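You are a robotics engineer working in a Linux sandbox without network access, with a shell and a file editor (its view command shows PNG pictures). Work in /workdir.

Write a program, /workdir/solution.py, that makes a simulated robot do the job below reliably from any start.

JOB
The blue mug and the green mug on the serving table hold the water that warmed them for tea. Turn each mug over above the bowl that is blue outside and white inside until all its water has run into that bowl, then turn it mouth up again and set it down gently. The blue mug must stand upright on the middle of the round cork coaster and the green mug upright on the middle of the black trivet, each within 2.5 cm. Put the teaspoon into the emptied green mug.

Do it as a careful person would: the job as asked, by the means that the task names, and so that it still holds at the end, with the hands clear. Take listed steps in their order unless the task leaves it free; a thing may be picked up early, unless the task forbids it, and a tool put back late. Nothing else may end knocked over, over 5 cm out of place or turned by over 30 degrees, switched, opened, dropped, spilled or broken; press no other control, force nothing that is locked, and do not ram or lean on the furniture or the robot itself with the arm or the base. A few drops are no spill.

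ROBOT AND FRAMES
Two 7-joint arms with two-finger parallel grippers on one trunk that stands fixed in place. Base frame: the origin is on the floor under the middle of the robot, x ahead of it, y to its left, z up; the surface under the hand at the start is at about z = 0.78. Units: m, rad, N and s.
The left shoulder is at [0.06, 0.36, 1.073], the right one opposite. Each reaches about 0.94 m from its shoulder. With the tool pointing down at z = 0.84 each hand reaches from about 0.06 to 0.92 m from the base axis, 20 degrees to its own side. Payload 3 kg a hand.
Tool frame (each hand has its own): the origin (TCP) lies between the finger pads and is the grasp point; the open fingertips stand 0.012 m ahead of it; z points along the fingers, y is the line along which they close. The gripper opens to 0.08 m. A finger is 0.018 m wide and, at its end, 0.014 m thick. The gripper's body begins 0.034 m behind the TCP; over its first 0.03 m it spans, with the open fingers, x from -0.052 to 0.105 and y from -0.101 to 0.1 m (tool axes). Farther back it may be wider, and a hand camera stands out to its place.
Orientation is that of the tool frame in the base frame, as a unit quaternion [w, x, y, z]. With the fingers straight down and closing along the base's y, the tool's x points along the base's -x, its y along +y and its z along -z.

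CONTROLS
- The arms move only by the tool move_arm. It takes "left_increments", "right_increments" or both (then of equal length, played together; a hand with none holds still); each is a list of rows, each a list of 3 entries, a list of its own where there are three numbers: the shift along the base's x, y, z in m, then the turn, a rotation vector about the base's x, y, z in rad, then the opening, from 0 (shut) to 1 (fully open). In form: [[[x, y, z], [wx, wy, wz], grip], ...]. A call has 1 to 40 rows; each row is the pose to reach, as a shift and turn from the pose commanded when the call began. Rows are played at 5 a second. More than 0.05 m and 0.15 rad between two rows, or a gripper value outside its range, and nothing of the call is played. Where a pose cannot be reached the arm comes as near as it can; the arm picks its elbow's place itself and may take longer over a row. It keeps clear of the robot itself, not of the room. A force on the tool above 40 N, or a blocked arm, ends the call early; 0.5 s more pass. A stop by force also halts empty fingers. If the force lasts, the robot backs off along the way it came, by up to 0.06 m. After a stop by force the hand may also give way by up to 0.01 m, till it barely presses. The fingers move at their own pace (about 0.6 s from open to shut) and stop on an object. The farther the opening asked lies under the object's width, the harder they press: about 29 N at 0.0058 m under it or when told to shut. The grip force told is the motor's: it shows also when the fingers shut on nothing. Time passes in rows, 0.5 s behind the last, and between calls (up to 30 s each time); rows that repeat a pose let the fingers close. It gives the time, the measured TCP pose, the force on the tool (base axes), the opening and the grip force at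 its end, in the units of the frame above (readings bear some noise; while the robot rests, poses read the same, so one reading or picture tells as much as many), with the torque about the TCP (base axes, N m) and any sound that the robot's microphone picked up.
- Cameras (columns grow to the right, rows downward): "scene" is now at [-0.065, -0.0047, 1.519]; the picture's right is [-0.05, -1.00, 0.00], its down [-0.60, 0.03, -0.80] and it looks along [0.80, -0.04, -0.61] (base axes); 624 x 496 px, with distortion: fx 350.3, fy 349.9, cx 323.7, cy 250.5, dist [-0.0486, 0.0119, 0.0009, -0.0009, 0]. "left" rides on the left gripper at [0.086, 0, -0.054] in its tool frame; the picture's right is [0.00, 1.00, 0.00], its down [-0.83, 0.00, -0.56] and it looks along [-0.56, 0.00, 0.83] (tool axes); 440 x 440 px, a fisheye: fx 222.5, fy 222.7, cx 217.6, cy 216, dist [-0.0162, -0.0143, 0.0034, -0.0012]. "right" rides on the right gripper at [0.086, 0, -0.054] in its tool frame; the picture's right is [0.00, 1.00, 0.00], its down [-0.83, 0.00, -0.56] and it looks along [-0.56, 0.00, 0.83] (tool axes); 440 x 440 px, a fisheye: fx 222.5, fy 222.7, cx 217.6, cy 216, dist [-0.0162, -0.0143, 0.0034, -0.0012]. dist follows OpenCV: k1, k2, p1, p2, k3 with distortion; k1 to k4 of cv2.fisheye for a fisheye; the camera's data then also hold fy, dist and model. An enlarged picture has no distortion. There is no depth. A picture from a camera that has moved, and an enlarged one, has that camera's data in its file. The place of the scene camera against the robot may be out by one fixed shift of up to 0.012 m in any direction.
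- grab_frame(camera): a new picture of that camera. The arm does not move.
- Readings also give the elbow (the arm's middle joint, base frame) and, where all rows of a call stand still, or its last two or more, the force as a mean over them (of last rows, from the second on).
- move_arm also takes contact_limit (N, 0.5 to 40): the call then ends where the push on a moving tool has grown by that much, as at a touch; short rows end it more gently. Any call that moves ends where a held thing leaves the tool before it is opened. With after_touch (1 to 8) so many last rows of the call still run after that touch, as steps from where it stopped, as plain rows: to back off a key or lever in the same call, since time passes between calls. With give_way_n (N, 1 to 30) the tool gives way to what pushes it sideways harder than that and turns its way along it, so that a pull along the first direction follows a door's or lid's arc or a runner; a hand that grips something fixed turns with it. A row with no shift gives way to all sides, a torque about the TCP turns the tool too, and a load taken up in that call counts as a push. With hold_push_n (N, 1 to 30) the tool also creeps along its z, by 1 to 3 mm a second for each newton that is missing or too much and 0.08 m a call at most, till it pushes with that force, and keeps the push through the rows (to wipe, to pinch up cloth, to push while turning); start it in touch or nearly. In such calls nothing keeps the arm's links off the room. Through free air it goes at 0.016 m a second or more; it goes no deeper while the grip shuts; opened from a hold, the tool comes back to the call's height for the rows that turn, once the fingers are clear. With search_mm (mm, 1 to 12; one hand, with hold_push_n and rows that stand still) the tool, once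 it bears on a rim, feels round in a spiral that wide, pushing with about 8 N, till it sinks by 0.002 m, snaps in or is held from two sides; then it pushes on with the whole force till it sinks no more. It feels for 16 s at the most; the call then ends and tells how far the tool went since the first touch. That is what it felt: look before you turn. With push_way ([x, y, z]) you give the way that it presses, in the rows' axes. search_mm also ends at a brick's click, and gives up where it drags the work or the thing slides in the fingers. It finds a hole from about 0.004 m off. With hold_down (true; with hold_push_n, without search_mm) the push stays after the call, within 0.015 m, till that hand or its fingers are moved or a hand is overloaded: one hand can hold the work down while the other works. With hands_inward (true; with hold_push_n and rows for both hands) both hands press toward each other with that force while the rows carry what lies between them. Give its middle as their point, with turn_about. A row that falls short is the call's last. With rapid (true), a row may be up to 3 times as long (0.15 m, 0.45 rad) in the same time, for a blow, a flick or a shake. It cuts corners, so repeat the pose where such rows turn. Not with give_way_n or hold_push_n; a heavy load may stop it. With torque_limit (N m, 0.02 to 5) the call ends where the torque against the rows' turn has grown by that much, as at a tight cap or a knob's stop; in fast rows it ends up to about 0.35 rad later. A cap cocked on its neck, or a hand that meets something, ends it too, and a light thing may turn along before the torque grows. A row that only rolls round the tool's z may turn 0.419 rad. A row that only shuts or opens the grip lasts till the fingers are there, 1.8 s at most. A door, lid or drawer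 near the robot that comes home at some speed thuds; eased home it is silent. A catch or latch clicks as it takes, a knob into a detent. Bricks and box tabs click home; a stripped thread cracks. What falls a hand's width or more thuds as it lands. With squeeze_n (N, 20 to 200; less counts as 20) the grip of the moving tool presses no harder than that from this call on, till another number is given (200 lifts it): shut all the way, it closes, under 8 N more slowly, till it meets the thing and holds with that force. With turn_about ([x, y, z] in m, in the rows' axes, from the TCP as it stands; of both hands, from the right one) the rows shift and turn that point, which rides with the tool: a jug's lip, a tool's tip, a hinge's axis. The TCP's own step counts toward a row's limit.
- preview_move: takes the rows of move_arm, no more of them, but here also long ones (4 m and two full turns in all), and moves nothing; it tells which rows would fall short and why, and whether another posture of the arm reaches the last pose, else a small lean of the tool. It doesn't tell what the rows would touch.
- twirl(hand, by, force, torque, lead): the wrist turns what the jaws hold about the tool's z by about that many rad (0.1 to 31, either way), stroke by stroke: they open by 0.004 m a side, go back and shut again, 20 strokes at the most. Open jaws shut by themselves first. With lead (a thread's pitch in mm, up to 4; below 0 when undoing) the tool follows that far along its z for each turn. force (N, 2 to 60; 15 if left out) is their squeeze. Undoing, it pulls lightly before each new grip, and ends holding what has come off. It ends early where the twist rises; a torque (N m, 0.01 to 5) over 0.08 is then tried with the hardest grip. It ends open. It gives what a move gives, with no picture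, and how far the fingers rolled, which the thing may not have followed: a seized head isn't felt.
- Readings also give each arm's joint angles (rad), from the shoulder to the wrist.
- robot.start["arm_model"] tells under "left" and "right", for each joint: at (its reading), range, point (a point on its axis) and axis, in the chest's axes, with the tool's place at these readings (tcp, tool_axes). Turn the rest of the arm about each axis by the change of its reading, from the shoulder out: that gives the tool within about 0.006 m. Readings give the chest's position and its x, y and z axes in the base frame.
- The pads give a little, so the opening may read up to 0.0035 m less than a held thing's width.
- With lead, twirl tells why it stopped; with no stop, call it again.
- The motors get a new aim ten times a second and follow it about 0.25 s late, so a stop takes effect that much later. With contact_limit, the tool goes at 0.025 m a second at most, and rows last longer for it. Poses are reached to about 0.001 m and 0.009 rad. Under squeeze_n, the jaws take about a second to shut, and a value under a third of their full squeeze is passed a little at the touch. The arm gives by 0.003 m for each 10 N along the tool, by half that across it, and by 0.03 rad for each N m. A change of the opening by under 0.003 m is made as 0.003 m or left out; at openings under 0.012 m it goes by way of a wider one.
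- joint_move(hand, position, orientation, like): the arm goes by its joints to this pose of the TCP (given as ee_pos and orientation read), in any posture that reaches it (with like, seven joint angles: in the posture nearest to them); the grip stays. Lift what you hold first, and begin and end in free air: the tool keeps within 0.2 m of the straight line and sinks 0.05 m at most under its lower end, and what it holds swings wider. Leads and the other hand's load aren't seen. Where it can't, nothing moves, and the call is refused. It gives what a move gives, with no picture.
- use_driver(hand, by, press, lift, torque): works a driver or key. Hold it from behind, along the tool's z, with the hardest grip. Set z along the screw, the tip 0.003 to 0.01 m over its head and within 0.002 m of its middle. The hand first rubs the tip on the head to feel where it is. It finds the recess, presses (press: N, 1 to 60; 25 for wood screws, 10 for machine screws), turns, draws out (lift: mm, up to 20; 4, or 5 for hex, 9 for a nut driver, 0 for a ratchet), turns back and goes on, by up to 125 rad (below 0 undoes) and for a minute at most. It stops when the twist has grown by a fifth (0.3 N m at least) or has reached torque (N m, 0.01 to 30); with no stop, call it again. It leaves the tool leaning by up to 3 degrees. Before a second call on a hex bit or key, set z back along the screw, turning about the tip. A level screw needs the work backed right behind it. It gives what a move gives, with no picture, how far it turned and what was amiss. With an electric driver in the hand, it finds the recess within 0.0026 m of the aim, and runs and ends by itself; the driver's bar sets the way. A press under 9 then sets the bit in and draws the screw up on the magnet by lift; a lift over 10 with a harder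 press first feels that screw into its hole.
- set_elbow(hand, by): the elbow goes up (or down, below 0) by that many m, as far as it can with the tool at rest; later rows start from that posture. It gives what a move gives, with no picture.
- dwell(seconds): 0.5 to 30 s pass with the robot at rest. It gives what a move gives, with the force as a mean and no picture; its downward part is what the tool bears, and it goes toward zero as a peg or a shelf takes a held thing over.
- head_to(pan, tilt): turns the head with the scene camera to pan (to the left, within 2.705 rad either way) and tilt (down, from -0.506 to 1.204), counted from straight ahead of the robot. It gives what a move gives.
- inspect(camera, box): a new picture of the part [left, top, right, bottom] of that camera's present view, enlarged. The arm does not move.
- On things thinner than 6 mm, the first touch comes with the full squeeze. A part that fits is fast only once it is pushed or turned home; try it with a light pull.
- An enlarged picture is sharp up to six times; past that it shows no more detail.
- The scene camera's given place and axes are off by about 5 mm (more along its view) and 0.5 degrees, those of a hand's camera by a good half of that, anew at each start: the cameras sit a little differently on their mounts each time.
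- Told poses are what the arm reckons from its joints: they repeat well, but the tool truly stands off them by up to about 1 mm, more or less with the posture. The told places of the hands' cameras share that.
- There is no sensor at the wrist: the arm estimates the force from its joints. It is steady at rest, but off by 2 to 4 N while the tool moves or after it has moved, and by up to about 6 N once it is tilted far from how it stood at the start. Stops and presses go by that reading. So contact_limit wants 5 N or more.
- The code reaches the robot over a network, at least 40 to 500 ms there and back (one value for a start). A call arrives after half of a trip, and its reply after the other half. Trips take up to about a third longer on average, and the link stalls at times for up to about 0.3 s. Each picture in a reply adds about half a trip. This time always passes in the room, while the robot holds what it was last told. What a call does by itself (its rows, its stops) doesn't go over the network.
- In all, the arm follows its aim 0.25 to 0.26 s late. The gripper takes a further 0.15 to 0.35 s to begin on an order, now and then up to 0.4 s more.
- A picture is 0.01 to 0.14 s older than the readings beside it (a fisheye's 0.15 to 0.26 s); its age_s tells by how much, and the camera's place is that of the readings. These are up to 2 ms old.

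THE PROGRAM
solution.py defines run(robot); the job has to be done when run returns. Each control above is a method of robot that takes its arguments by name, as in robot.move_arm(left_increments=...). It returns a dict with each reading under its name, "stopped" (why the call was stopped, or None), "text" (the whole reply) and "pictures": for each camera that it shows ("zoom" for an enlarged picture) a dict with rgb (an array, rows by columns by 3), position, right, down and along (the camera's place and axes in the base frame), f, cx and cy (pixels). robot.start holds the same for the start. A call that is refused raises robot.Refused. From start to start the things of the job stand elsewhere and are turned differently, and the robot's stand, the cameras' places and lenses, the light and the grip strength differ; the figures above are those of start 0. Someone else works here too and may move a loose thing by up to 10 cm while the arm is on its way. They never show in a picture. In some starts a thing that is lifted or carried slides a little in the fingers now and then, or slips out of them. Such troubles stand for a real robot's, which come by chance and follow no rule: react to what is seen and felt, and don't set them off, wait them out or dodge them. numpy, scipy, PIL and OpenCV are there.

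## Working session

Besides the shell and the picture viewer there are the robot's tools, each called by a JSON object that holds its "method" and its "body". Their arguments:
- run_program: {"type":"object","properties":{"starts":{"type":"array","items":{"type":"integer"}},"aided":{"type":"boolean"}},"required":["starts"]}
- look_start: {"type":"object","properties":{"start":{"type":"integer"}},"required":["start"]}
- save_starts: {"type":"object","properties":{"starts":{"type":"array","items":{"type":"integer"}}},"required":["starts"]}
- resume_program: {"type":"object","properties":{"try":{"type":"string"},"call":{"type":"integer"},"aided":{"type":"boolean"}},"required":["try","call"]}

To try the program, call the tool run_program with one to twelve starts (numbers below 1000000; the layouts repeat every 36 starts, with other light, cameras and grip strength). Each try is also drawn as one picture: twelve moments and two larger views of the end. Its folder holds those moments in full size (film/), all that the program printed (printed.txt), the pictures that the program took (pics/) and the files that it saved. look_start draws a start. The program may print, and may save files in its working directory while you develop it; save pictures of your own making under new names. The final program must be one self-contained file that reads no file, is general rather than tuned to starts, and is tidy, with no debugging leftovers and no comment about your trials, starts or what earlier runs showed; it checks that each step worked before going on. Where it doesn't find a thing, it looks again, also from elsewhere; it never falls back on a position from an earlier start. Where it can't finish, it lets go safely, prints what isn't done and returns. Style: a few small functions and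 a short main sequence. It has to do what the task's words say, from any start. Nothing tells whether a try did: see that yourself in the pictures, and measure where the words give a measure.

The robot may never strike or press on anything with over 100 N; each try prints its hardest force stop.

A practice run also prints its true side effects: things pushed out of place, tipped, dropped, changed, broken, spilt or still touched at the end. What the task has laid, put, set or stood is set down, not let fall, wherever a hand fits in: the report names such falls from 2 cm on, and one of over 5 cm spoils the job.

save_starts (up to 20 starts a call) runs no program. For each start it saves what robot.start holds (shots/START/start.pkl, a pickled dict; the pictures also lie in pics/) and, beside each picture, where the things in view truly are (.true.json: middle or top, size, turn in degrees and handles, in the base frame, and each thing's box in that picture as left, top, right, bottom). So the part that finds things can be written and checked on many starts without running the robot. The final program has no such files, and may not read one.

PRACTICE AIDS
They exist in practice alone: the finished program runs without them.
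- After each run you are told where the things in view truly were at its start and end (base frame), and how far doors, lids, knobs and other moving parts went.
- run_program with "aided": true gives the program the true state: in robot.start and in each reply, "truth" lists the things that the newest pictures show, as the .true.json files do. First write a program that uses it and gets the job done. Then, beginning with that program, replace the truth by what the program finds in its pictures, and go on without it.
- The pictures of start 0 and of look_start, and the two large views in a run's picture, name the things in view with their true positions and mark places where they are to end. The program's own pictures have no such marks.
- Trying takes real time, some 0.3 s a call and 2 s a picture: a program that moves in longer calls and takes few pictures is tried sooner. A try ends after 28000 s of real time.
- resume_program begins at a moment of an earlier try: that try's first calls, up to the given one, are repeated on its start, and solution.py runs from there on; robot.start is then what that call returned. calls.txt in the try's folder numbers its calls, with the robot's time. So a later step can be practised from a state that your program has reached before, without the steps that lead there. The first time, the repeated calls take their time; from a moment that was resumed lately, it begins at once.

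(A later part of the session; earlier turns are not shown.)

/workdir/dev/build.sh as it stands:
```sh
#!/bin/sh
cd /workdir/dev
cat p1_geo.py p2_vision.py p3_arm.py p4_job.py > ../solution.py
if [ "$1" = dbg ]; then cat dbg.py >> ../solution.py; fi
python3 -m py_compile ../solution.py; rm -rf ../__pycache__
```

```bash
cd /workdir && sh dev/build.sh && wc -l solution.py && awk 'length>120{print FILENAME": "FNR": "length}' dev/p[1-4]_*.py && cat dev/p1_geo.py dev/p2_vision.py
```

```text
1189 solution.py
dev/p2_vision.py: 26: 122
dev/p2_vision.py: 101: 123
dev/p2_vision.py: 128: 122
dev/p2_vision.py: 165: 122
dev/p3_arm.py: 148: 121
dev/p3_arm.py: 183: 123
dev/p4_job.py: 66: 123
dev/p4_job.py: 192: 121
dev/p4_job.py: 262: 122
dev/p4_job.py: 283: 121
dev/p4_old.py: 149: 121
dev/p4_old.py: 188: 134
"""Empty both mugs into the slop bowl, stand them on their mats, put the teaspoon into the green one.

The head camera finds the things and a hand's camera measures each again before it is touched.
A mug is held across its wall, just under the rim. Every motion is first tried on a model of the arm,
to keep the joints off their limits and the hand off the crockery. What one arm cannot do alone is
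handed to the other by way of the table. Poses are 4 x 4 matrices in the base frame.
"""
from collections import Counter, namedtuple
from contextlib import suppress
from functools import partial

import cv2
import numpy as np
from numpy.linalg import inv, norm
from scipy.optimize import least_squares
from scipy.spatial.transform import Rotation

TABLE = 0.78
TABLE_MIDDLE, TABLE_REACH = (0.73, -0.04), (0.25, 0.68)  # the part of it that the hands can reach
CLEAR = TABLE + 0.105  # whatever is carried stays above this, and so above the crockery
HIGH = TABLE + 0.3  # the arms change their posture at this height
TRIES = 12
EMPTY = 0.0007  # shut fingers that read less hold nothing
STRAIGHT_ELBOW = 0.5
POSTURES = ((-2, 1), (0.2, 1.3), (-1, 2), (1.5, 2.5), (-2.7, 2.7), (-0.4, 2), (-3.4, 1.9))
SWIVEL = (-1.5, 1.5)
RANDOM = np.random.default_rng(0)
PARKED = (-1.76, 0.39, 1.14, 2.08, -2.06, -0.3, -1.75)

# A round thing: its top edge, the shade inside that edge, its outer wall's colour and from how far aside that shows.
Round = namedtuple("Round", "radius height shade wall aside")
ROUND = {
    "blue mug": Round(0.0395, 0.095, "white", "blue", 0.07),
    "green mug": Round(0.0395, 0.095, "white", "green", 0.07),
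    "bowl": Round(0.074, 0.068, "white", "blue", 0.35),
    "coaster": Round(0.05, 0.006, "cork", None, None),
    "trivet": Round(0.09, 0.018, "iron", None, None),
}
THINGS = (*ROUND, "teaspoon")
MATS = {"blue mug": "coaster", "green mug": "trivet"}
# A mug's frame stands on the middle of its foot, with x pointing away from the handle.
MUG_RADIUS, MUG_HEIGHT, MUG_FLOOR = 0.039, 0.095, 0.009
MOUTH = np.array([0, 0, MUG_HEIGHT])
MUG_MIDDLE = np.array([-0.005, 0, 0])  # with the handle counted in
HANDLE = np.array([[-0.063, 0, 0.077], [-0.070, 0, 0.068], [-0.072, 0, 0.057], [-0.069, 0, 0.043]])
# The spoon's frame lies on the table under its middle, with x pointing to its scoop.
SPOON_TIP = np.array([0.07, 0, 0.01])
# Balls (x, y, z, radius) in the tool frame that cover the gripper's body, its camera and the wrist.
CAMERA = np.array([0.086, 0, -0.054])
HAND = np.array(
    [[0, y, z, 0.028] for y in (-0.08, -0.04, 0, 0.04, 0.08) for z in (-0.056, -0.09)]
    + [[-0.04, 0, -0.058, 0.022], [0.09, 0, -0.062, 0.022], [0.055, 0, -0.08, 0.012]]
    + [[0, y, -0.125, 0.03] for y in (-0.06, 0.06)]
    + [[0, 0, z, 0.05] for z in (-0.13, -0.19, -0.25)])


class Trouble(Exception):
    """A step did not work."""


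class Stuck(Trouble):
    """A step cannot be begun as things stand."""


class OutOfReach(Stuck):
    """None of the paths tried suits the arm."""


# ---------------------------------------------------------------- geometry

def vector(x, y, z):
    return np.stack(np.broadcast_arrays(x, y, z), -1).astype(float)


def frame(at=(0, 0, 0), turn=(0, 0, 0)):
    """Poses from places and rotation vectors, in any batch shape."""
    at, turn = np.broadcast_arrays(np.array(at, float), np.array(turn, float))
    poses = np.zeros(at.shape[:-1] + (4, 4))
    poses[..., :3, :3] = Rotation.from_rotvec(turn.reshape(-1, 3).copy()).as_matrix().reshape(at.shape + (3,))
    poses[..., :3, 3], poses[..., 3, 3] = at, 1
    return poses


def upright(at, heading=0):
    return frame(at, vector(0, 0, heading))


def aim(at, heading, dip, roll=0):
    """The tool pointing along a heading, dipped below level; its camera is on top unless rolled."""
    return upright(at, heading) @ frame(turn=vector(0, np.pi / 2 + dip, 0)) @ upright((0, 0, 0), np.pi + roll)


def place(poses):
    return poses[..., :3, 3]


def heading(pose):
    return np.arctan2(pose[1, 0], pose[0, 0])


def tilt(poses):
    return np.arccos(np.clip(poses[..., 2, 2], -1, 1))


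def carry(poses, points):
    """Points given in the poses' own frames, in the outer frame."""
    return np.asarray(points) @ np.swapaxes(poses[..., :3, :3], -1, -2) + poses[..., None, :3, 3]


def raised(poses, by):
    return frame(vector(0, 0, by)) @ poses


def difference(start, end):
    """The shift and the rotation vector that lead from one pose to another."""
    turn = end[..., :3, :3] @ np.swapaxes(start[..., :3, :3], -1, -2)
    return place(end) - place(start), Rotation.from_matrix(turn.reshape(-1, 3, 3)).as_rotvec().reshape(turn.shape[:-1])


def blend(start, end, part):
    shift, turn = difference(start, end)
    poses = frame(turn=turn * part) @ start
    poses[..., :3, 3] = place(start) + shift * part
    return poses


def strides(start, end, length, angle):
    """How many steps of at most that length and angle lead from one pose to another."""
    shift, turn = difference(start, end)
    return np.maximum(norm(shift, axis=-1) / length, norm(turn, axis=-1) / angle)


def paced(path, speed):
    """Poses along a path, one for each row of a move, that start and end softly."""
    marks = np.cumsum(np.r_[0, strides(path[:-1], path[1:], 0.03 * speed, 0.12 * speed) + 1e-6])
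    rows = np.arange(1, int(marks[-1]) + 4)
    done = np.cumsum(np.minimum(np.minimum(rows, rows[::-1]), 3))
    at = np.interp(done / done[-1] * marks[-1], marks, np.arange(len(path)))
    leg = np.minimum(at.astype(int), len(path) - 2)
    return blend(path[leg], path[leg + 1], (at - leg)[:, None])


def overhead(poses):
    """The poses taken up high, and back from the tall things at the table's far side."""
    return frame(vector(np.minimum(0.7 - place(poses)[..., 0], 0), 0, HIGH - place(poses)[..., 2])) @ poses


def backed(tools, by):
    return tools @ frame((0, 0, -by))


def join(*poses):
    """Paths from their poses in turn, in any batch shape."""
    return np.stack(np.broadcast_arrays(*poses), -3)


def chain(*paths):
    """Paths one after the other, in any batch shape."""
    return join(*(pose for path in paths for pose in np.moveaxis(path, -3, 0)))


def circle(radius, z=0, count=48):
    angle = np.linspace(0, 2 * np.pi, count, endpoint=False)
    return vector(radius * np.cos(angle), radius * np.sin(angle), z)


def apart(one, other):
    """The level distance between two poses."""
    return norm((place(one) - place(other))[..., :2], axis=-1)


def spread(count, *ranges):
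    """Rows of values scattered over the given ranges."""
    return RANDOM.uniform(*np.transpose(ranges), (count, len(ranges)))


MUG_OUTLINE = np.r_[circle(MUG_RADIUS + 0.002), circle(MUG_RADIUS + 0.002, MUG_HEIGHT)]
SPOON_OUTLINE = circle(1, 0.007, 16) * (0.055, 0.02, 1) + (0.02, 0, 0)
FINGER_OUTLINE = vector([[-11], [11]], (0, 17, 45, 0), (13, 13, -35, -35)).reshape(-1, 3) / 1000
PAD_OUTLINE = vector(5, (40.3, 50.7, 51.1, 41, 34.7, 35.5), (12.4, 12.5, -1.9, -11.8, -11.6, 1)) / 1000


# ---------------------------------------------------------------- seeing

def ramp(values, low, high):
    return np.clip((values - low) / (high - low), 0, 1)


class View:
    """A picture, as maps of shades that are measured against the table's wood."""

    def __init__(self, picture, off=0):
        self.camera = picture
        self.eye = np.array(picture["position"]) + off
        logs = np.log(cv2.GaussianBlur(picture["rgb"].astype(np.float32), (0, 0), 0.6) + 6)
        colour = np.dstack([logs[..., 2] - logs[..., 0], logs[..., 1] - logs[..., 0], logs.mean(2)])
        self.maps = {"colour": colour}
        colour -= self.wood()
        cold, leafy, light = np.moveaxis(colour, 2, 0)
        blue, green = ramp(cold, 0.8, 1.1), ramp(leafy - 0.45 * cold, 0.1, 0.35)
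        white = ramp(cold, 0.1, 0.35) * (1 - blue) * (1 - green) * np.interp(light, (-0.9, -0.3, 0.7), (0, 0.8, 2))
        coloured = blue + green > 0.3
        self.maps.update(blue=blue, green=green, white=white,
                         cork=np.where(coloured | (cold > 0.5), np.nan, (light - cold) / 0.25),
                         iron=np.where(coloured | (cold > 0.3) & (light > 0), np.nan, (cold - light) / 0.6))

    def wood(self):
        """The colour of the bare table: the warmest that covers much of it. A gripper's body fills the picture's foot."""
        rays = spread(3000, (0.58, 0.95), (-0.55, 0.4), (TABLE, TABLE)) - self.eye
        table = self.sample("colour", self.eye + rays[rays @ self.camera["down"] < 0.8 * rays @ self.camera["along"]])
        warm = table[(table[:, 0] < -0.4) & (table[:, 1] < -0.1)]
        if len(warm) < 20:
            raise Trouble("the table is not in view")
        return np.median(warm[warm[:, 0] < np.quantile(warm[:, 0], 0.1) + 0.2], 0)

    def pixels(self, points):
        cam = self.camera
        x, y, z = ((points - self.eye) @ np.array(cam[axis]) for axis in ("right", "down", "along"))
        k = cam.get("dist", np.zeros(5))
        if cam.get("model") == "fisheye":
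            off = np.hypot(x, y) + 1e-9
            t = np.arctan2(off, z)
            gain = np.where(t < 1.1, t * (1 + k[0] * t**2 + k[1] * t**4 + k[2] * t**6 + k[3] * t**8), 9) / off
            x, y = x * gain, y * gain
        else:
            x, y = x / np.maximum(z, 1e-3), y / np.maximum(z, 1e-3)
            r = x * x + y * y
            gain = 1 + k[0] * r + k[1] * r**2 + k[4] * r**3
            x, y = (x * gain + 2 * k[2] * x * y + k[3] * (r + 2 * x * x),
                    y * gain + 2 * k[3] * x * y + k[2] * (r + 2 * y * y))
        return np.stack([cam["cx"] + cam["f"] * x, cam["cy"] + cam.get("fy", cam["f"]) * y], -1)

    def sample(self, shade, points):
        """The shade where these points appear; NaN where they are out of sight."""
        image = self.maps[shade]
        at = self.pixels(points).astype(np.float32).reshape(-1, points.shape[-2], 2)
        values = cv2.remap(image, at, None, cv2.INTER_LINEAR, borderValue=(np.nan,) * 3)
        return values.reshape(points.shape[:-1] + image.shape[2:])

    def hide(self, points):
        """Blank the part of the picture that a body with these corners covers."""
        mask = np.zeros(self.maps["white"].shape, np.uint8)
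        cv2.fillConvexPoly(mask, cv2.convexHull(self.pixels(points).astype(np.int32)), 1)
        for image in self.maps.values():
            image[mask > 0] = np.nan


def find_mount_error(view, tool):
    """How far a hand's camera sits off its told place, in the tool frame, from where the open black pads show."""
    edge = np.concatenate(np.linspace(PAD_OUTLINE, np.roll(PAD_OUTLINE, 1, 0), 5))
    rings = [edge + part * (edge - edge.mean(0)) for part in (-0.07, 0.07)]
    pads, error = np.array([np.r_[ring, ring * (1, -1, 1)] for ring in rings]), np.zeros(3)
    for reach in (0.009, 0.003, 0.001):
        errors = error + spread(4000, *[(-reach, reach)] * 3)
        inside, outside = view.sample("colour", carry(tool, pads[:, None] - errors[:, None]))[..., 2]
        error = errors[np.clip(outside - inside, -0.4, 0.4).mean(1).argmax()]
    return error


def level_grid(middle, reach, step, z):
    """A grid of points on a level, reaching that far in x and y from the middle."""
    x, y = (np.arange(-r, r, step) + m for m, r in zip(middle, np.broadcast_to(reach, 2)))
    return vector(x[:, None], y, z)


def spot_round(view, thing, middle, reach, level, step=0.002):
    """The score and place of the best match for a round thing's top edge within reach."""
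    pad = round((thing.radius + 0.012) / step)
    grid = level_grid(middle, np.add(reach, pad * step), step, level + thing.height)
    rows, columns = np.subtract(grid.shape[:2], 2 * pad)
    spokes = circle(1, count=32)

    def around(image, radius):
        offsets = np.round(spokes[:, :2] * (thing.radius + radius) / step).astype(int) + pad
        return np.array([image[i:i + rows, j:j + columns] for i, j in offsets])

    shade = view.sample(thing.shade, grid)
    inside, outside = np.maximum(around(shade, -0.005), around(shade, -0.002)), around(shade, 0.005)
    glare = (np.minimum(inside, outside) > 0.8) & (thing.shade == "white")  # a white ground tells nothing against a rim
    score = np.nan_to_num(np.clip(inside - outside, np.where(glare, 0.25, -1), 1) - 0.25).mean(0) / 0.75
    if thing.wall:
        to_eye = (view.eye - grid[pad:-pad, pad:-pad]) * (1, 1, 0)
        wall = np.nan_to_num(around(view.sample(thing.wall, grid), 0.005)) * (np.einsum("ka,ija->kij", spokes, to_eye) > 0)
        score *= np.where(norm(to_eye, axis=-1) < thing.aside, 1, ramp(wall.mean(0), 0.03, 0.15))
    i, j = np.unravel_index(score.argmax(), score.shape)
    return score[i, j], grid[i + pad, j + pad]


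def fit_edge(view, thing, top, limits, tolerance):
    """Fit a thing's top edge to the picture; top gives its pose for offsets within these limits, in m.

    Gives the fitted pose and the share of the circle along which the edge shows within the tolerance.
    """
    spokes, offsets = circle(1, count=72), np.zeros(len(limits))

    def misses(offsets, rays):
        pose = top(*offsets)
        hits = view.eye + rays * ((place(pose) - view.eye) @ pose[:3, 2] / (rays @ pose[:3, 2]))[:, None]
        return np.r_[0.05 * offsets, norm(hits - place(pose), axis=1) - thing.radius]

    for window in (0.012, 0.007, 0.005):
        points = carry(top(*offsets), spokes[:, None] * (thing.radius + np.linspace(-window, window, 41))[:, None])
        profile = view.sample(thing.shade, points) - (view.sample(thing.wall, points) if thing.wall else 0)
        drop = np.nan_to_num(profile[:, :-12] - profile[:, 12:])
        found = drop.max(1) > 0.3
        if found.sum() < 10:
            return top(*offsets), 0.0
        weight = np.maximum(drop - 0.7 * drop.max(1, keepdims=True), 0)[found, :, None]
        rays = (weight * points[found, 6:-6]).sum(1) / weight.sum(1) - view.eye
        fit = least_squares(misses, offsets, bounds=(-limits, limits), loss="cauchy", f_scale=tolerance / 2, args=(rays,))
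        offsets = fit.x
    return top(*offsets), np.sum(np.exp(-(fit.fun[len(limits):] / tolerance) ** 2)) / len(spokes)


def find_round(view, thing, middle, reach, level):
    """The score and the pose of a round thing that stands on a level."""
    score, at = spot_round(view, thing, middle, reach, level)
    sunk = 0 if thing.wall else thing.height / 4  # a mat's near side looks like its top, so its edge shows lower there
    across = np.cross(at - view.eye, (0, 0, 1))
    slant = across / norm(across) * sunk / thing.radius
    top, share = fit_edge(view, thing, lambda x, y: frame(at + (x, y, -sunk), slant), np.full(2, 0.02), 0.004)
    return min(score, share), upright((*place(top)[:2], level))


def find_handle(view, thing, mug):
    """The mug's pose with its heading, from where the handle stands out of its outline."""
    headings = np.radians(np.arange(-180, 180, 1.5))
    poses = upright(place(mug), headings)
    left, middle, right = (view.sample(thing.wall, carry(poses, HANDLE + (0, y, 0))) for y in (-0.011, 0, 0.011))
    score = np.nan_to_num(middle - np.maximum(left, right)).clip(0).mean(1)
    if score.max() < 0.15:
        raise Trouble("the mug's handle does not show")
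    ways = np.exp(1j * headings)
    weight = np.maximum(score - score.max() / 2, 0) * (np.abs(ways - ways[score.argmax()]) < 0.4)
    return upright(place(mug), np.angle(weight @ ways))


def floor_scores(view, tops):
    """How well the edge of a mug's floor, darker or wetter than its wall, shows through a mouth at these poses."""
    rings, eye = [circle(radius, -0.08) for radius in (0.0325, 0.0365)], carry(inv(tops), [view.eye])
    inside, outside = np.moveaxis(view.sample("colour", carry(tops[:, None], rings)) @ (2, 0, -1), 1, 0)
    seen = norm(eye + (rings[1] - eye) * eye[..., 2:] / (eye[..., 2:] + 0.08), axis=-1) < 0.034
    return (np.nan_to_num(ramp(inside - outside, 0, 0.3) - 0.3) * seen).mean(1)


def find_held_mug(view, thing, tool, held):
    """The pose of a mug between the fingers, in the tool frame: its rim shows where it is, its floor how it has swung."""
    lining, turns, fits = thing._replace(radius=0.0373), np.linspace(-0.15, 0.15, 31), []
    for swing in (-0.3, 0, 0.3, 0.6):
        top = tool @ frame(turn=(0, swing, 0)) @ held @ frame(MOUTH)
        for _ in range(2):
            top, share = fit_edge(view, lining, lambda *shift: top @ frame(shift), np.full(3, 0.012), 0.001)
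            tops = top @ frame(turn=np.outer(turns, held[1, :3]))
            scores = floor_scores(view, tops) - 0.2 * np.abs(turns)
            top = tops[scores.argmax()]
        fits.append((share + scores.max() - 0.2 * abs(swing), share, top))
    _, share, top = max(fits, key=lambda fit: fit[0])
    if share < 0.22:
        raise Trouble("the mug does not show between the fingers")
    return inv(tool) @ top @ frame(-MOUTH)


def find_spoon(view, middle, reach, step=0.002):
    """The score and pose of the best match for a spoon's outline, glinting or unlike the bare wood around it."""
    pad = round(0.085 / step)
    grid = level_grid(middle, np.add(reach, pad * step), step, TABLE + 0.006)
    colour, near = view.sample("colour", grid), np.ones((3, 3), np.uint8)
    seen = cv2.erode(np.isfinite(colour[..., 0]).astype(np.uint8), near)
    levels = np.clip(np.nan_to_num(colour) * 80 + 128, 0, 255).astype(np.uint8)
    odd, sharp = (ramp(np.hypot(change[..., 0] / 24, change[..., 2] / 64), 0.28, 0.85) * seen for change in (
        cv2.absdiff(levels, cv2.medianBlur(levels, 2 * round(0.03 / step) + 1)),
        cv2.morphologyEx(levels, cv2.MORPH_GRADIENT, near)))
    metal = np.maximum(odd, sharp)
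    foreign = np.where(seen, np.max([sharp, odd / 2, ramp(colour[..., 0], 0.25, 0.5)], 0), 0.5)
    window = level_grid((step / 2,) * 2, pad * step + step / 2 - 1e-6, step, 0)

    def mean_over(image, part):
        return cv2.filter2D(image.astype(np.float32), -1, (part / part.sum()).astype(np.float32))[pad:-pad, pad:-pad]

    best = (-1, None)
    for way in np.radians(np.arange(0, 360, 4)):
        x, y, _ = np.moveaxis(carry(upright((0, 0, 0), -way), window), -1, 0)
        scoop = np.hypot((x - 0.047) / 0.023, y / 0.0145)
        stem = np.maximum(np.abs(x + 0.023) - 0.044, np.abs(y))
        body = np.minimum(mean_over(metal, 1.0 * (scoop < 1)), mean_over(metal, ramp(stem, 0.004, 0.002)))
        score = body - mean_over(foreign, 1.0 * ((scoop > 1.35) & (stem > 0.009) & ((scoop < 1.9) | (stem < 0.017))))
        i, j = np.unravel_index(score.argmax(), score.shape)
        if score[i, j] > best[0]:
            best = (score[i, j], upright((*grid[i + pad, j + pad, :2], TABLE), way))
    return best


def share_changed(before, after, points):
    """The share of these points that look different in two views."""
    return np.mean(norm(after.sample("colour", points) - before.sample("colour", points), axis=-1) > 0.2)
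```

```bash
cd /workdir && cat -n dev/p3_arm.py
```

```text
     1	# ---------------------------------------------------------------- the arms
     2	
     3	def from_axes(at, axes):
     4	    pose = frame(at)
     5	    pose[:3, :3] = np.transpose(axes)
     6	    return pose
     7	
     8	
     9	def clearance(centres, radii, crockery):
    10	    """The least gap between balls and upright cylinders (x, y, radius, top)."""
    11	    x, y, z = np.moveaxis(centres[..., None], -2, 0)
    12	    out, up = np.hypot(x - crockery[:, 0], y - crockery[:, 1]) - crockery[:, 2], z - crockery[:, 3]
    13	    gaps = np.where((out > 0) & (up > 0), np.hypot(out, up), np.maximum(out, up))
    14	    return (gaps.min(-1) - radii).min(-1)
    15	
    16	
    17	class Model:
    18	    """An arm's joints, for trying out whole batches of paths before one of them is driven."""
    19	
    20	    def __init__(self, start, side):
    21	        told = start["arm_model"][side]
    22	        chest = from_axes(start["chest position"], start["chest axes"])
    23	        self.zero, self.tool = np.array(told["at"]), chest @ from_axes(told["tcp"], told["tool_axes"])
    24	        self.points, self.axes = carry(chest, told["point"]), np.array(told["axis"]) @ chest[:3, :3].T
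    25	        self.shoulder = self.points[0]
    26	        self.low, self.high = np.transpose(told["range"])
    27	        self.low[3] = STRAIGHT_ELBOW
    28	        self.twists = np.zeros((7, 4, 4))
    29	        self.twists[:, :3, :3] = np.cross(np.eye(3), self.axes[:, None])
    30	        self.twists[:, :3, 3] = np.cross(self.points, self.axes)
    31	
    32	    def forward(self, joints):
    33	        """The tool's pose, a point and the axis of each joint, and how each joint moves the tool."""
    34	        links = [np.broadcast_to(np.eye(4), (len(joints), 4, 4))]
    35	        for twist, angle in zip(self.twists, (joints - self.zero).T[..., None, None]):
    36	            links.append(links[-1] @ (np.eye(4) + np.sin(angle) * twist + (1 - np.cos(angle)) * (twist @ twist)))
    37	        turns = np.stack(links[1:], 1)
    38	        points = np.einsum("njab,jb->nja", turns[..., :3, :3], self.points) + place(turns)
    39	        axes = np.einsum("njab,jb->nja", turns[..., :3, :3], self.axes)
    40	        tool = links[-1] @ self.tool
    41	        return tool, points, axes, np.concatenate([np.cross(axes, place(tool)[:, None] - points), 0.3 * axes], 2)
    42	
    43	    def toward(self, joints, goals):
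    44	        """One least-motion step of the joints toward the goals."""
    45	        tool, _, _, rates = self.forward(joints)
    46	        shift, turn = difference(tool, goals)
    47	        errors = np.concatenate([shift, 0.3 * turn], 1)[..., None]
    48	        step = (rates @ np.linalg.solve(np.swapaxes(rates, 1, 2) @ rates + 1e-4 * np.eye(6), errors))[..., 0]
    49	        return joints + step / np.maximum(1, np.abs(step).max(1, keepdims=True) / 0.5)
    50	
    51	    def reach(self, joints, goals):
    52	        """Postures near these that reach the goals, as far as there are any."""
    53	        for _ in range(20):
    54	            joints = np.clip(self.toward(joints, goals), self.low + 0.2, self.high - 0.2)
    55	        return self.toward(joints, goals)
    56	
    57	    def swivel(self, joints, goals, by):
    58	        """The postures with the elbow swung on by a little, the tool staying at the goals."""
    59	        rates = self.forward(joints)[3]
    60	        slack = np.stack([(-1) ** i * np.linalg.det(np.delete(rates, i, 1)) for i in range(7)], 1)
    61	        return self.toward(joints + slack * (by / (norm(slack, axis=1) + 1e-12))[:, None], goals)
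    62	
    63	    def room(self, joints, goals, crockery):
    64	        """How far postures are from trouble: in rad from a joint's limit, in dm from a thing."""
    65	        tool, points, axes, rates = self.forward(joints)
    66	        shift, turn = difference(tool, goals)
    67	        agility = np.abs(np.linalg.eigvalsh(np.swapaxes(rates, 1, 2) @ rates)[:, 0]) ** 0.5
    68	        elbow, wrist = points[:, 3], points[:, 5]
    69	        arm = np.stack([wrist + 0.06 * axes[:, 5], wrist - 0.06 * axes[:, 5], 0.6 * wrist + 0.4 * elbow], 1)
    70	        return np.min([np.minimum(joints - self.low, self.high - joints).min(1),
    71	                       5 * agility - 0.08,
    72	                       1 - 200 * norm(shift, axis=1) - 50 * norm(turn, axis=1),
    73	                       10 * clearance(carry(goals, HAND[:, :3]), HAND[:, 3], crockery) + 0.1,
    74	                       10 * clearance(arm, 0.065, crockery),
    75	                       5 * (elbow[:, 1] * np.sign(self.shoulder[1]) - 0.18)], 0)
    76	
    77	    def follow(self, joints, paths, swivels, crockery):
    78	        """The least room along each path; the elbow swivels where a path repeats a pose.
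    79	
    80	        Where there is no room, the value lies the farther below zero the sooner the path fails.
    81	        """
    82	        joints = np.array(np.broadcast_to(joints, (len(paths), 7)))
    83	        room = self.room(joints, paths[:, 0], crockery)
    84	        for leg in range(1, paths.shape[1]):
    85	            alive = room > 0
    86	            room[~alive] -= 0.1
    87	            if not alive.any():
    88	                continue
    89	            start, end = paths[alive, leg - 1], paths[alive, leg]
    90	            pause = np.array_equal(start, end)
    91	            count = 6 if pause else int(strides(start, end, 0.04, 0.15).max()) + 1
    92	            for part in np.linspace(0, 1, count + 1)[1:]:
    93	                goals, before = blend(start, end, part), joints[alive]
    94	                after = self.swivel(before, goals, swivels[alive] / count) if pause else self.toward(before, goals)
    95	                joints[alive] = after = self.toward(after, goals)
    96	                whirl = np.abs(after - before).max(1)
    97	                room[alive] = np.min([room[alive], self.room(after, goals, crockery), 0.65 - whirl], 0)
    98	        return room
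    99	
   100	
   101	def search(rate, ranges):
   102	    """Ever finer random search for values with ample room and little cost; it starts over while room is scant.
   103	
   104	    rate takes a row of trial values for each range, and gives their rooms and costs.
   105	    """
   106	    (low, high), count = np.transpose(ranges), 40 * len(ranges)
   107	    best, most = None, 0.08
   108	    for _ in range(3):
   109	        values = spread(6 * count, *ranges)
   110	        for scatter in (0.15, 0.1, 0.07, 0.05, 0.03, 0.02, 0):
   111	            room, cost = rate(values.T)
   112	            order = np.argsort(np.where(room > 0, cost - 0.3 * np.log(np.clip(room, 1e-6, 0.35)), 9 - room))
   113	            leaders = values[order[:count // 10]]
   114	            offspring = RANDOM.normal(RANDOM.choice(leaders, count), scatter * (high - low))
   115	            values = np.r_[leaders, np.clip(offspring, low, high)]
   116	        if room[order[0]] > most:
   117	            best, most = leaders[0], room[order[0]]
   118	        if most > 0.15:
   119	            break
   120	    if best is None:
   121	        raise OutOfReach("the arm has no room for that")
   122	    return best
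   123	
   124	
   125	class Arm:
   126	    """An arm of the robot with its latest readings."""
   127	
   128	    def __init__(self, robot, side):
   129	        self.robot, self.side, self.model = robot, side, Model(robot.start, side)
   130	        self.outward = np.sign(self.model.shoulder[1])
   131	        self.reading, self.grip, self.load = robot.start, 1, None
   132	        self.mount_error = find_mount_error(View(robot.start["pictures"][side]), self.pose)
   133	
   134	    def read(self, name):
   135	        return np.array(self.reading[f"{self.side}_{name}"])
   136	
   137	    @property
   138	    def pose(self):
   139	        return frame(self.read("ee_pos"), Rotation.from_quat(np.roll(self.read("orientation"), -1)).as_rotvec())
   140	
   141	    def bearing(self, pose):
   142	        """The heading from the shoulder to a pose."""
   143	        way = place(pose) - self.model.shoulder
   144	        return np.arctan2(way[..., 1], way[..., 0])
   145	
   146	    def view(self):
   147	        """What the hand's camera sees, less the fingers."""
   148	        view = View(self.robot.grab_frame(camera=self.side)["pictures"][self.side], self.pose[:3, :3] @ self.mount_error)
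   149	        for side in (-1, 1):
   150	            view.hide(carry(self.pose, (FINGER_OUTLINE + (0, self.read("opening") / 2, 0)) * (1, side, 1)))
   151	        return view
   152	
   153	    def overview(self):
   154	        """A view of the arm's side of the table from above."""
   155	        self.swing(aim((0.6, 0.22 * self.outward, HIGH), 0, 0.7), PARKED)
   156	        view = self.view()
   157	        self.park()
   158	        return view
   159	
   160	    def choose(self, options, ranges, crockery):
   161	        """The values for which options gives the best path from here; the elbow is set for it."""
   162	        joints = self.read("joint angles")[None]
   163	        here = self.model.forward(joints)[0]
   164	
   165	        def rate(values):
   166	            paths, cost = options(*values[1:])
   167	            room = self.model.follow(joints, chain(here, here, paths), values[0], crockery)
   168	            return room, cost + 0.05 * np.abs(values[0])
   169	
   170	        swivel, *values = search(rate, (SWIVEL, *ranges))
   171	        hops = round(abs(swivel) / 0.3)
   172	        for _ in range(hops):
   173	            joints = self.model.swivel(joints, here, swivel / hops)
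   174	            self.swing(here[0], joints[0])
   175	        return values
   176	
   177	    def enter(self, options, ranges, crockery):
   178	        """Like choose, but in any posture: the arm takes it high up and goes to the start of the path."""
   179	
   180	        def rate(values):
   181	            paths, cost = options(*values[8:])
   182	            above = overhead(paths[:, :1])
   183	            room = self.model.follow(self.model.reach(values[:7].T, above[:, 0]), chain(above, paths), values[7], crockery)
   184	            return room, cost + 0.05 * np.abs(values[7])
   185	
   186	        values = search(rate, (*POSTURES, SWIVEL, *ranges))
   187	        start = options(*values[8:])[0][:1]
   188	        self.rise()
   189	        self.swing(overhead(start)[0], self.model.reach(values[None, :7], overhead(start))[0])
   190	        self.move(start)
   191	        return values[8:]
   192	
   193	    def proceed(self, options, ranges, crockery):
   194	        """Go to the start of the best path: in the present posture if that has room, else in another."""
   195	        try:
   196	            values = self.choose(options, ranges, crockery)
   197	        except OutOfReach:
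   198	            return self.enter(options, ranges, crockery)
   199	        self.move(options(*values)[0][:1])
   200	        return values
   201	
   202	    def rise(self):
   203	        if place(self.pose)[2] < HIGH - 0.02:
   204	            self.move([overhead(self.pose)], strict=False)
   205	
   206	    def swing(self, pose, posture):
   207	        """Go to a pose by the joints. The robot does not always find a way at the first asking."""
   208	        goal = {"position": place(pose).tolist(), "like": list(map(float, posture)),
   209	                "orientation": np.roll(Rotation.from_matrix(pose[:3, :3]).as_quat(), 1).tolist()}
   210	        for _ in range(4):
   211	            with suppress(self.robot.Refused):
   212	                self.reading = self.robot.joint_move(hand=self.side, **goal)
   213	                return
   214	        raise Trouble(f"the {self.side} arm finds no way to its next posture")
   215	
   216	    def park(self):
   217	        pose = aim((0.6, 0.6 * self.outward, HIGH), 0, 0.6)
   218	        if apart(self.pose, pose) > 0.02:
   219	            self.rise()
   220	            self.swing(pose, PARKED)
   221	
   222	    def play(self, shifts, turns, **options):
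   223	        rows = [[shift.tolist(), turn.tolist(), self.grip] for shift, turn in zip(shifts, turns)]
   224	        self.reading = self.robot.move_arm(**{f"{self.side}_increments": rows}, **options)
   225	
   226	    def fingers(self, grip):
   227	        self.grip = grip
   228	        self.play(np.zeros((4, 3)), np.zeros((4, 3)))
   229	
   230	    def move(self, path, speed=1.0, touch=None, strict=True):
   231	        """Drive through the poses of a path. With touch (N), tell whether a touch ended it."""
   232	        poses = paced(np.concatenate([[self.pose], path]), speed)
   233	        for batch in np.array_split(poses, (len(poses) + 39) // 40):
   234	            self.play(*difference(self.pose, batch), **({"contact_limit": touch} if touch else {}))
   235	            if self.load and (self.read("opening") < EMPTY or "left the tool" in str(self.reading["stopped"])):
   236	                name, self.load = self.load.name, None
   237	                raise Trouble(f"the {name} has slipped out of the fingers")
   238	            if self.reading["stopped"]:
   239	                if touch or not strict:
   240	                    return True
   241	                raise Trouble(f"the {self.side} arm was stopped: {self.reading['stopped']}")
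   242	            if strict and strides(self.pose, batch[-1], 0.012, 0.08) > 1:
   243	                raise Trouble(f"the {self.side} arm falls short")
   244	        return False
   245	
   246	    def creep(self, pose):
   247	        """Go slowly to a pose that lies close to a thing."""
   248	        self.move([pose], 0.12, touch=8)
   249	        if norm(place(self.pose) - place(pose)) > 0.003:
   250	            raise Trouble(f"the {self.side} hand met something on its way")
   251	
   252	
```

```bash
cd /workdir && sed -n 1,270p dev/p4_job.py | cat -n
```

```text
     1	# ---------------------------------------------------------------- the table
     2	
     3	Load = namedtuple("Load", "name pose taken")  # a held thing, with its pose in the tool frame now and at first
     4	
     5	
     6	class Table:
     7	    """Where the things stand as last seen, and what has been done with them."""
     8	
     9	    def __init__(self, robot):
    10	        self.robot, self.arms = robot, (Arm(robot, "left"), Arm(robot, "right"))
    11	        self.poses, self.unseen, self.head_error = {}, [*THINGS], np.zeros(3)
    12	        self.emptied, self.centred, self.spoon_in_mug = set(), set(), False
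    13	
    14	    def crockery(self, without=None):
    15	        """What the hands must miss, as upright cylinders (x, y, radius, top); the table comes first."""
    16	        rows = [(0, 0, 9, TABLE)]
    17	        for name, pose in self.poses.items():
    18	            if name in ROUND and name != without:
    19	                rows.append((*pose[:2, 3], ROUND[name].radius + 0.002, pose[2, 3] + ROUND[name].height))
    20	            if name in MATS and name != without:
    21	                rows.append((*carry(pose, HANDLE)[0, :2], 0.015, pose[2, 3] + 0.085))
    22	            if name == "teaspoon" != without:
    23	                rows += [(x, y, 0.015, z) for x, y, z in carry(pose, np.linspace(SPOON_TIP * (-1, 1, 1), SPOON_TIP, 4))]
    24	        return np.array(rows)
    25	
    26	    def level(self, pose):
    27	        """The height of what a mug there stands on."""
    28	        mats = [mat for mat in MATS.values() if mat in self.poses and apart(pose, self.poses[mat]) < ROUND[mat].radius]
    29	        return TABLE + max((ROUND[mat].height for mat in mats), default=0)
    30	
    31	    def match(self, view, name, middle, reach):
    32	        """The score and the pose of the best match for a thing."""
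    33	        if name == "teaspoon":
    34	            return find_spoon(view, middle, reach)
    35	        level = self.poses[name][2, 3] if name in self.poses else TABLE
    36	        score, pose = find_round(view, ROUND[name], middle, reach, level)
    37	        if name in MATS and abs(self.level(pose) - level) > 0.001:
    38	            return find_round(view, ROUND[name], place(pose)[:2], 0.04, self.level(pose))
    39	        return score, pose
    40	
    41	    def find(self, views, name, middle, reach, strictness=1):
    42	        """Note a thing's pose if these views show it within reach."""
    43	        score, pose = max((self.match(view, name, middle, reach) for view in views), key=lambda match: match[0])
    44	        found = score > strictness * (0.45 if name in ROUND else 0.66)
    45	        if found:
    46	            keeps_heading = name in MATS and name in self.poses
    47	            self.poses[name] = upright(place(pose), heading(self.poses[name])) if keeps_heading else pose
    48	        return found
    49	
    50	    def zoom(self, points, reach):
    51	        """The head camera's enlarged views around these points, reaching that many pixels sideways."""
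    52	        self.robot.head_to(pan=0, tilt=0.72)
    53	        whole = View(self.robot.grab_frame(camera="scene")["pictures"]["scene"])
    54	        boxes = whole.pixels(points)[:, None] + np.outer((-1, 1), (reach, 0.8 * reach))
    55	        replies = (self.robot.inspect(camera="scene", box=[int(edge) for edge in box.flat]) for box in boxes)
    56	        return [View(reply["pictures"]["zoom"], self.head_error) for reply in replies]
    57	
    58	    def overviews(self):
    59	        """Views of the whole table: the head's, and after that each hand's from above."""
    60	        yield self.zoom(vector(0.76, (0.33, -0.03, -0.4), TABLE + 0.03), 100)
    61	        for arm in self.arms:
    62	            yield [arm.overview()]
    63	
    64	    def is_covered(self, name):
    65	        """Whether a thing is a mat with its mug showing over its last place, so that it cannot be measured."""
    66	        return any(mat == name in self.poses and mug not in self.unseen and apart(self.poses[mug], self.poses[mat]) < 0.035
    67	                   for mug, mat in MATS.items())
    68	
    69	    def survey(self):
    70	        """Find all the things anew, with the arms out of the way. A spoon that lies in sight is not in the mug."""
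    71	        self.unseen = [*THINGS]
    72	        for arm in self.arms:
    73	            arm.park()
    74	        for views in self.overviews():
    75	            for name in [*self.unseen]:
    76	                reach = np.add(TABLE_REACH, (0.1 * (name in MATS), 0))  # a mug may be drawn in from farther off
    77	                if self.is_covered(name) or self.find(views, name, TABLE_MIDDLE, reach, 1 + 0.1 * self.spoon_in_mug):
    78	                    self.unseen.remove(name)
    79	            self.spoon_in_mug &= "teaspoon" in self.unseen
    80	            if self.unseen == ["teaspoon"] * self.spoon_in_mug:
    81	                break
    82	
    83	    def align_head(self):
    84	        """Learn how far the head's camera sits off its told place, by measuring again with the hands' cameras."""
    85	        self.survey()
    86	        first, eye = dict(self.poses), np.array(self.robot.start["pictures"]["scene"]["position"])
    87	        views = [arm.overview() for arm in self.arms]
    88	        names = [name for name in ROUND if name in first and self.find(views, name, place(first[name])[:2], 0.06)]
    89	
    90	        def misses(error):
    91	            rays = np.array([place(first[name]) - eye for name in names])
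    92	            moved = eye + error + rays * (1 - error[2] / rays[:, 2:])
    93	            return (moved - [place(self.poses[name]) for name in names]).ravel()
    94	
    95	        if len(names) > 2:
    96	            self.head_error = least_squares(misses, np.zeros(3), loss="cauchy", f_scale=0.005).x
    97	
    98	    def is_served(self, name):
    99	        return name in self.emptied and name in self.centred and self.is_covered(MATS[name])
   100	
   101	    def need(self, *names):
   102	        for name in set(names).intersection(self.unseen):
   103	            raise Stuck(f"the {name} is nowhere to be seen")
   104	
   105	    def look(self, view, name, handle=False):
   106	        """Measure a thing in a hand camera's view; give how far off it was believed to be.
   107	
   108	        Right at its last place a lower score will do, for it may be partly covered.
   109	        """
   110	        before = self.poses[name]
   111	        if not any(self.find([view], name, place(before)[:2], *area) for area in ((0.14,), (0.03, 0.58))):
   112	            raise Trouble(f"the {name} is not where it was")
   113	        if handle:
   114	            self.poses[name] = find_handle(view, ROUND[name], self.poses[name])
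   115	        return strides(before, self.poses[name], 1, 12)
   116	
   117	    def send_arm(self, name, goal, options, ranges):
   118	        """Start an arm on the best of these paths to a thing; the arm nearer the goal has the first try."""
   119	        for arm in sorted(self.arms, key=lambda arm: norm(arm.model.shoulder - place(self.poses[goal]))):
   120	            with suppress(OutOfReach):
   121	                return arm, arm.enter(partial(options, arm), ranges, self.crockery(without=name))
   122	        raise OutOfReach(f"neither arm can take the {name} where it has to go")
   123	
   124	
   125	# ---------------------------------------------------------------- taking and laying down
   126	
   127	def sighting(arm, tools, target):
   128	    """The tool's poses, shifted level so that its camera sees the target beside what it holds."""
   129	    eye, ray = carry(tools, [CAMERA])[..., 0, :], tools[..., :3, :3] @ (-0.35, -0.5 * arm.outward, 0.7)
   130	    shift = target - eye - ray * (target[2] - eye[..., 2:]) / np.minimum(ray[..., 2:], -0.5)
   131	    return frame(shift * (1, 1, 0)) @ tools
   132	
   133	
   134	def outline(name, poses):
   135	    return carry(poses, MUG_OUTLINE if name in MATS else SPOON_OUTLINE)
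   136	
   137	
   138	def crowding(table, name, points):
   139	    """The cost of bringing these points of a thing, or of the fingers on it, near to the other things."""
   140	    return 30 * np.maximum(0.04 - clearance(points, 0, table.crockery(without=name)[1:]), 0)
   141	
   142	
   143	def look_past_load(arm):
   144	    """The view of what lies around the held thing; it also shows how a mug sits in the fingers."""
   145	    view, (name, _, taken) = arm.view(), arm.load
   146	    if name in MATS:
   147	        arm.load = Load(name, find_held_mug(view, ROUND[name], arm.pose, taken), taken)
   148	    view.hide(outline(name, arm.pose @ arm.load.pose))
   149	    return view
   150	
   151	
   152	def approach(table, arm, name, opening, *stations):
   153	    """Creep through poses given in a thing's frame, and see before each that the thing is still there.
   154	
   155	    A closer look measures a mug better, but not the flat spoon.
   156	    """
   157	    arm.fingers(opening)
   158	    moved = table.look(arm.view(), name, handle=name in MATS) > 0.05
   159	    for station in stations:
   160	        if moved:
   161	            raise Trouble(f"the {name} is not where the hand was going")
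   162	        before = table.poses[name]
   163	        arm.creep(before @ station)
   164	        if station is not stations[-1]:
   165	            table.look(arm.view(), name)
   166	            moved = apart(before, table.poses[name]) > 0.02
   167	            table.poses[name] = table.poses[name] if name in MATS else before
   168	
   169	
   170	def shut(arm, name, least, most):
   171	    arm.fingers(0)
   172	    if not least < arm.read("opening") < most:
   173	        raise Trouble(f"the fingers missed the {name}")
   174	
   175	
   176	def lift(arm, name, held, by):
   177	    arm.load = Load(name, held, held)
   178	    arm.move([raised(arm.pose, by)], 0.4)
   179	
   180	
   181	def let_go(arm):
   182	    """Open the fingers a little, and draw back."""
   183	    arm.load = None
   184	    arm.fingers(min(float(arm.read("opening") + 0.014) / 0.08, 1))
   185	    arm.move([backed(arm.pose, 0.06)], 0.4, strict=False)
   186	
   187	
   188	def lay_down(table, arm, goal, strict=True):
   189	    """Bring the held thing over its goal, lower it gently till it rests there, and let go."""
   190	    name, held, _ = arm.load
   191	    table.poses[name], tool = goal, goal @ inv(held)
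   192	    start = raised(arm.pose, max(CLEAR - outline(name, arm.pose @ held)[:, 2].min(), 0) * (apart(arm.pose, tool) > 0.04))
   193	    arm.move([start, raised(tool, max(place(start)[2] - place(tool)[2], 0.03))], 0.7, strict=strict)
   194	    for gap in (0.04, 0.012):
   195	        with suppress(Trouble):
   196	            look_past_load(arm)
   197	        tool = goal @ inv(arm.load.pose)
   198	        arm.move([raised(tool, gap)], 0.3, touch=10, strict=strict)
   199	    gap = place(arm.pose)[2] - place(tool)[2]
   200	    for _ in range(5):
   201	        arm.move([raised(arm.pose, -gap - 0.015)], 0.07, touch=5, strict=False)
   202	        gap, before = place(arm.pose)[2] - place(tool)[2], gap
   203	        if gap < 0.004 or before - gap < 0.002:
   204	            break
   205	    let_go(arm)
   206	
   207	
   208	def hand_over(table, name, goal, take, sides, ways):
   209	    """Lay a thing on a free spot at the table's front, from which the arm on the goal's side can take it."""
   210	    side = np.sign(place(table.poses[goal])[1])
   211	
   212	    def spot(x, y, way):
   213	        return upright(vector(place(table.poses["trivet"])[0] + x, side * y, TABLE), -side * way)
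   214	
   215	    def onward(arm, held, x, y, way):
   216	        tool = spot(x, y, way) @ inv(held)
   217	        cost = crowding(table, name, outline(name, spot(x, y, way))) + x - y + 0.1 * np.abs(way - np.mean(ways))
   218	        return join(raised(tool, 0.13), tool, backed(tool, 0.06)), cost
   219	
   220	    arm, manner = take(table, name, onward, ((-0.02, 0.05), sides, ways))
   221	    lay_down(table, arm, spot(*manner))
   222	
   223	
   224	def free_hands(table):
   225	    """After a mishap: put back whatever is still held, and draw the hands away."""
   226	    for arm in table.arms:
   227	        with suppress(Trouble, table.robot.Refused):
   228	            if arm.load:
   229	                lay_down(table, arm, table.poses[arm.load.name], strict=False)
   230	                continue
   231	        with suppress(Trouble, table.robot.Refused):
   232	            if arm.grip == 0 or place(arm.pose)[2] < CLEAR + 0.02:
   233	                let_go(arm)
   234	
   235	
   236	# ---------------------------------------------------------------- the mugs
   237	
   238	MUG_GRASPS = ((0.73, 1.25), (-0.35, 0.35))  # the tool's dip, and its heading against the mug's
   239	# The ways of pouring: heading, its change, how late the tool levels out, its roll and which way,
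   240	# the mug's tilt in the end, and how far the lip stays short of the bowl's middle.
   241	POURS = ((-1, 1), (-0.6, 0.6), (1, 3.5), (2.75, np.pi), (-0.3, 1), (2.15, 2.6), (0, 0.04))
   242	POURS_AHEAD = (*POURS[:-1], (0, 0.028))  # a plan from afar leaves some slack
   243	TURNS = ((-1.2, 1.2),)
   244	
   245	
   246	def mug_grasp(dip, skew, back=0):
   247	    """The tool's pose across a mug's wall, as deep under the rim as the palm allows, in the mug's frame."""
   248	    depth = np.interp(dip, (0.73, 1.19, 1.57), (0.01, 0.025, 0.031))
   249	    return upright((0, 0, 0), skew) @ aim(vector(-0.002 - back, 0, MUG_HEIGHT - depth), 0, dip)
   250	
   251	
   252	def take_mug(name, table, goal, onward, ranges):
   253	    """Take a mug with an arm and in a posture that also suit the onward paths.
   254	
   255	    The jaws barely span it, so they slide on from behind: that nudges it into their middle.
   256	    """
   257	
   258	    def options(arm, dip, skew, *manner):
   259	        near, tool, beyond = (table.poses[name] @ mug_grasp(dip, skew, back) for back in (0.045, 0, -0.006))
   260	        paths, cost = onward(arm, inv(mug_grasp(dip, skew)), *manner)
   261	        path = join(raised(near, 0.09), near, beyond, raised(tool, 0.11), paths[..., 0, :, :])
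   262	        return chain(path, paths), cost + np.interp(dip, (0.73, 0.82, 1, 1.25), (0.2, 0.05, 0, 0.05)) + 0.3 * np.abs(skew)
   263	
   264	    arm, (dip, skew, *manner) = table.send_arm(name, goal, options, MUG_GRASPS + ranges)
   265	    near, grasp = mug_grasp(dip, skew, 0.045), mug_grasp(dip, skew)
   266	    approach(table, arm, name, 1, raised(near, 0.04), near, grasp)
   267	    nudged = arm.pose @ find_held_mug(arm.view(), ROUND[name], arm.pose, inv(grasp))
   268	    table.poses[name][:2, 3] = carry(nudged, [MOUTH])[0, :2]
   269	    arm.creep(table.poses[name] @ grasp)
   270	    shut(arm, name, 0.073, 0.081)
```

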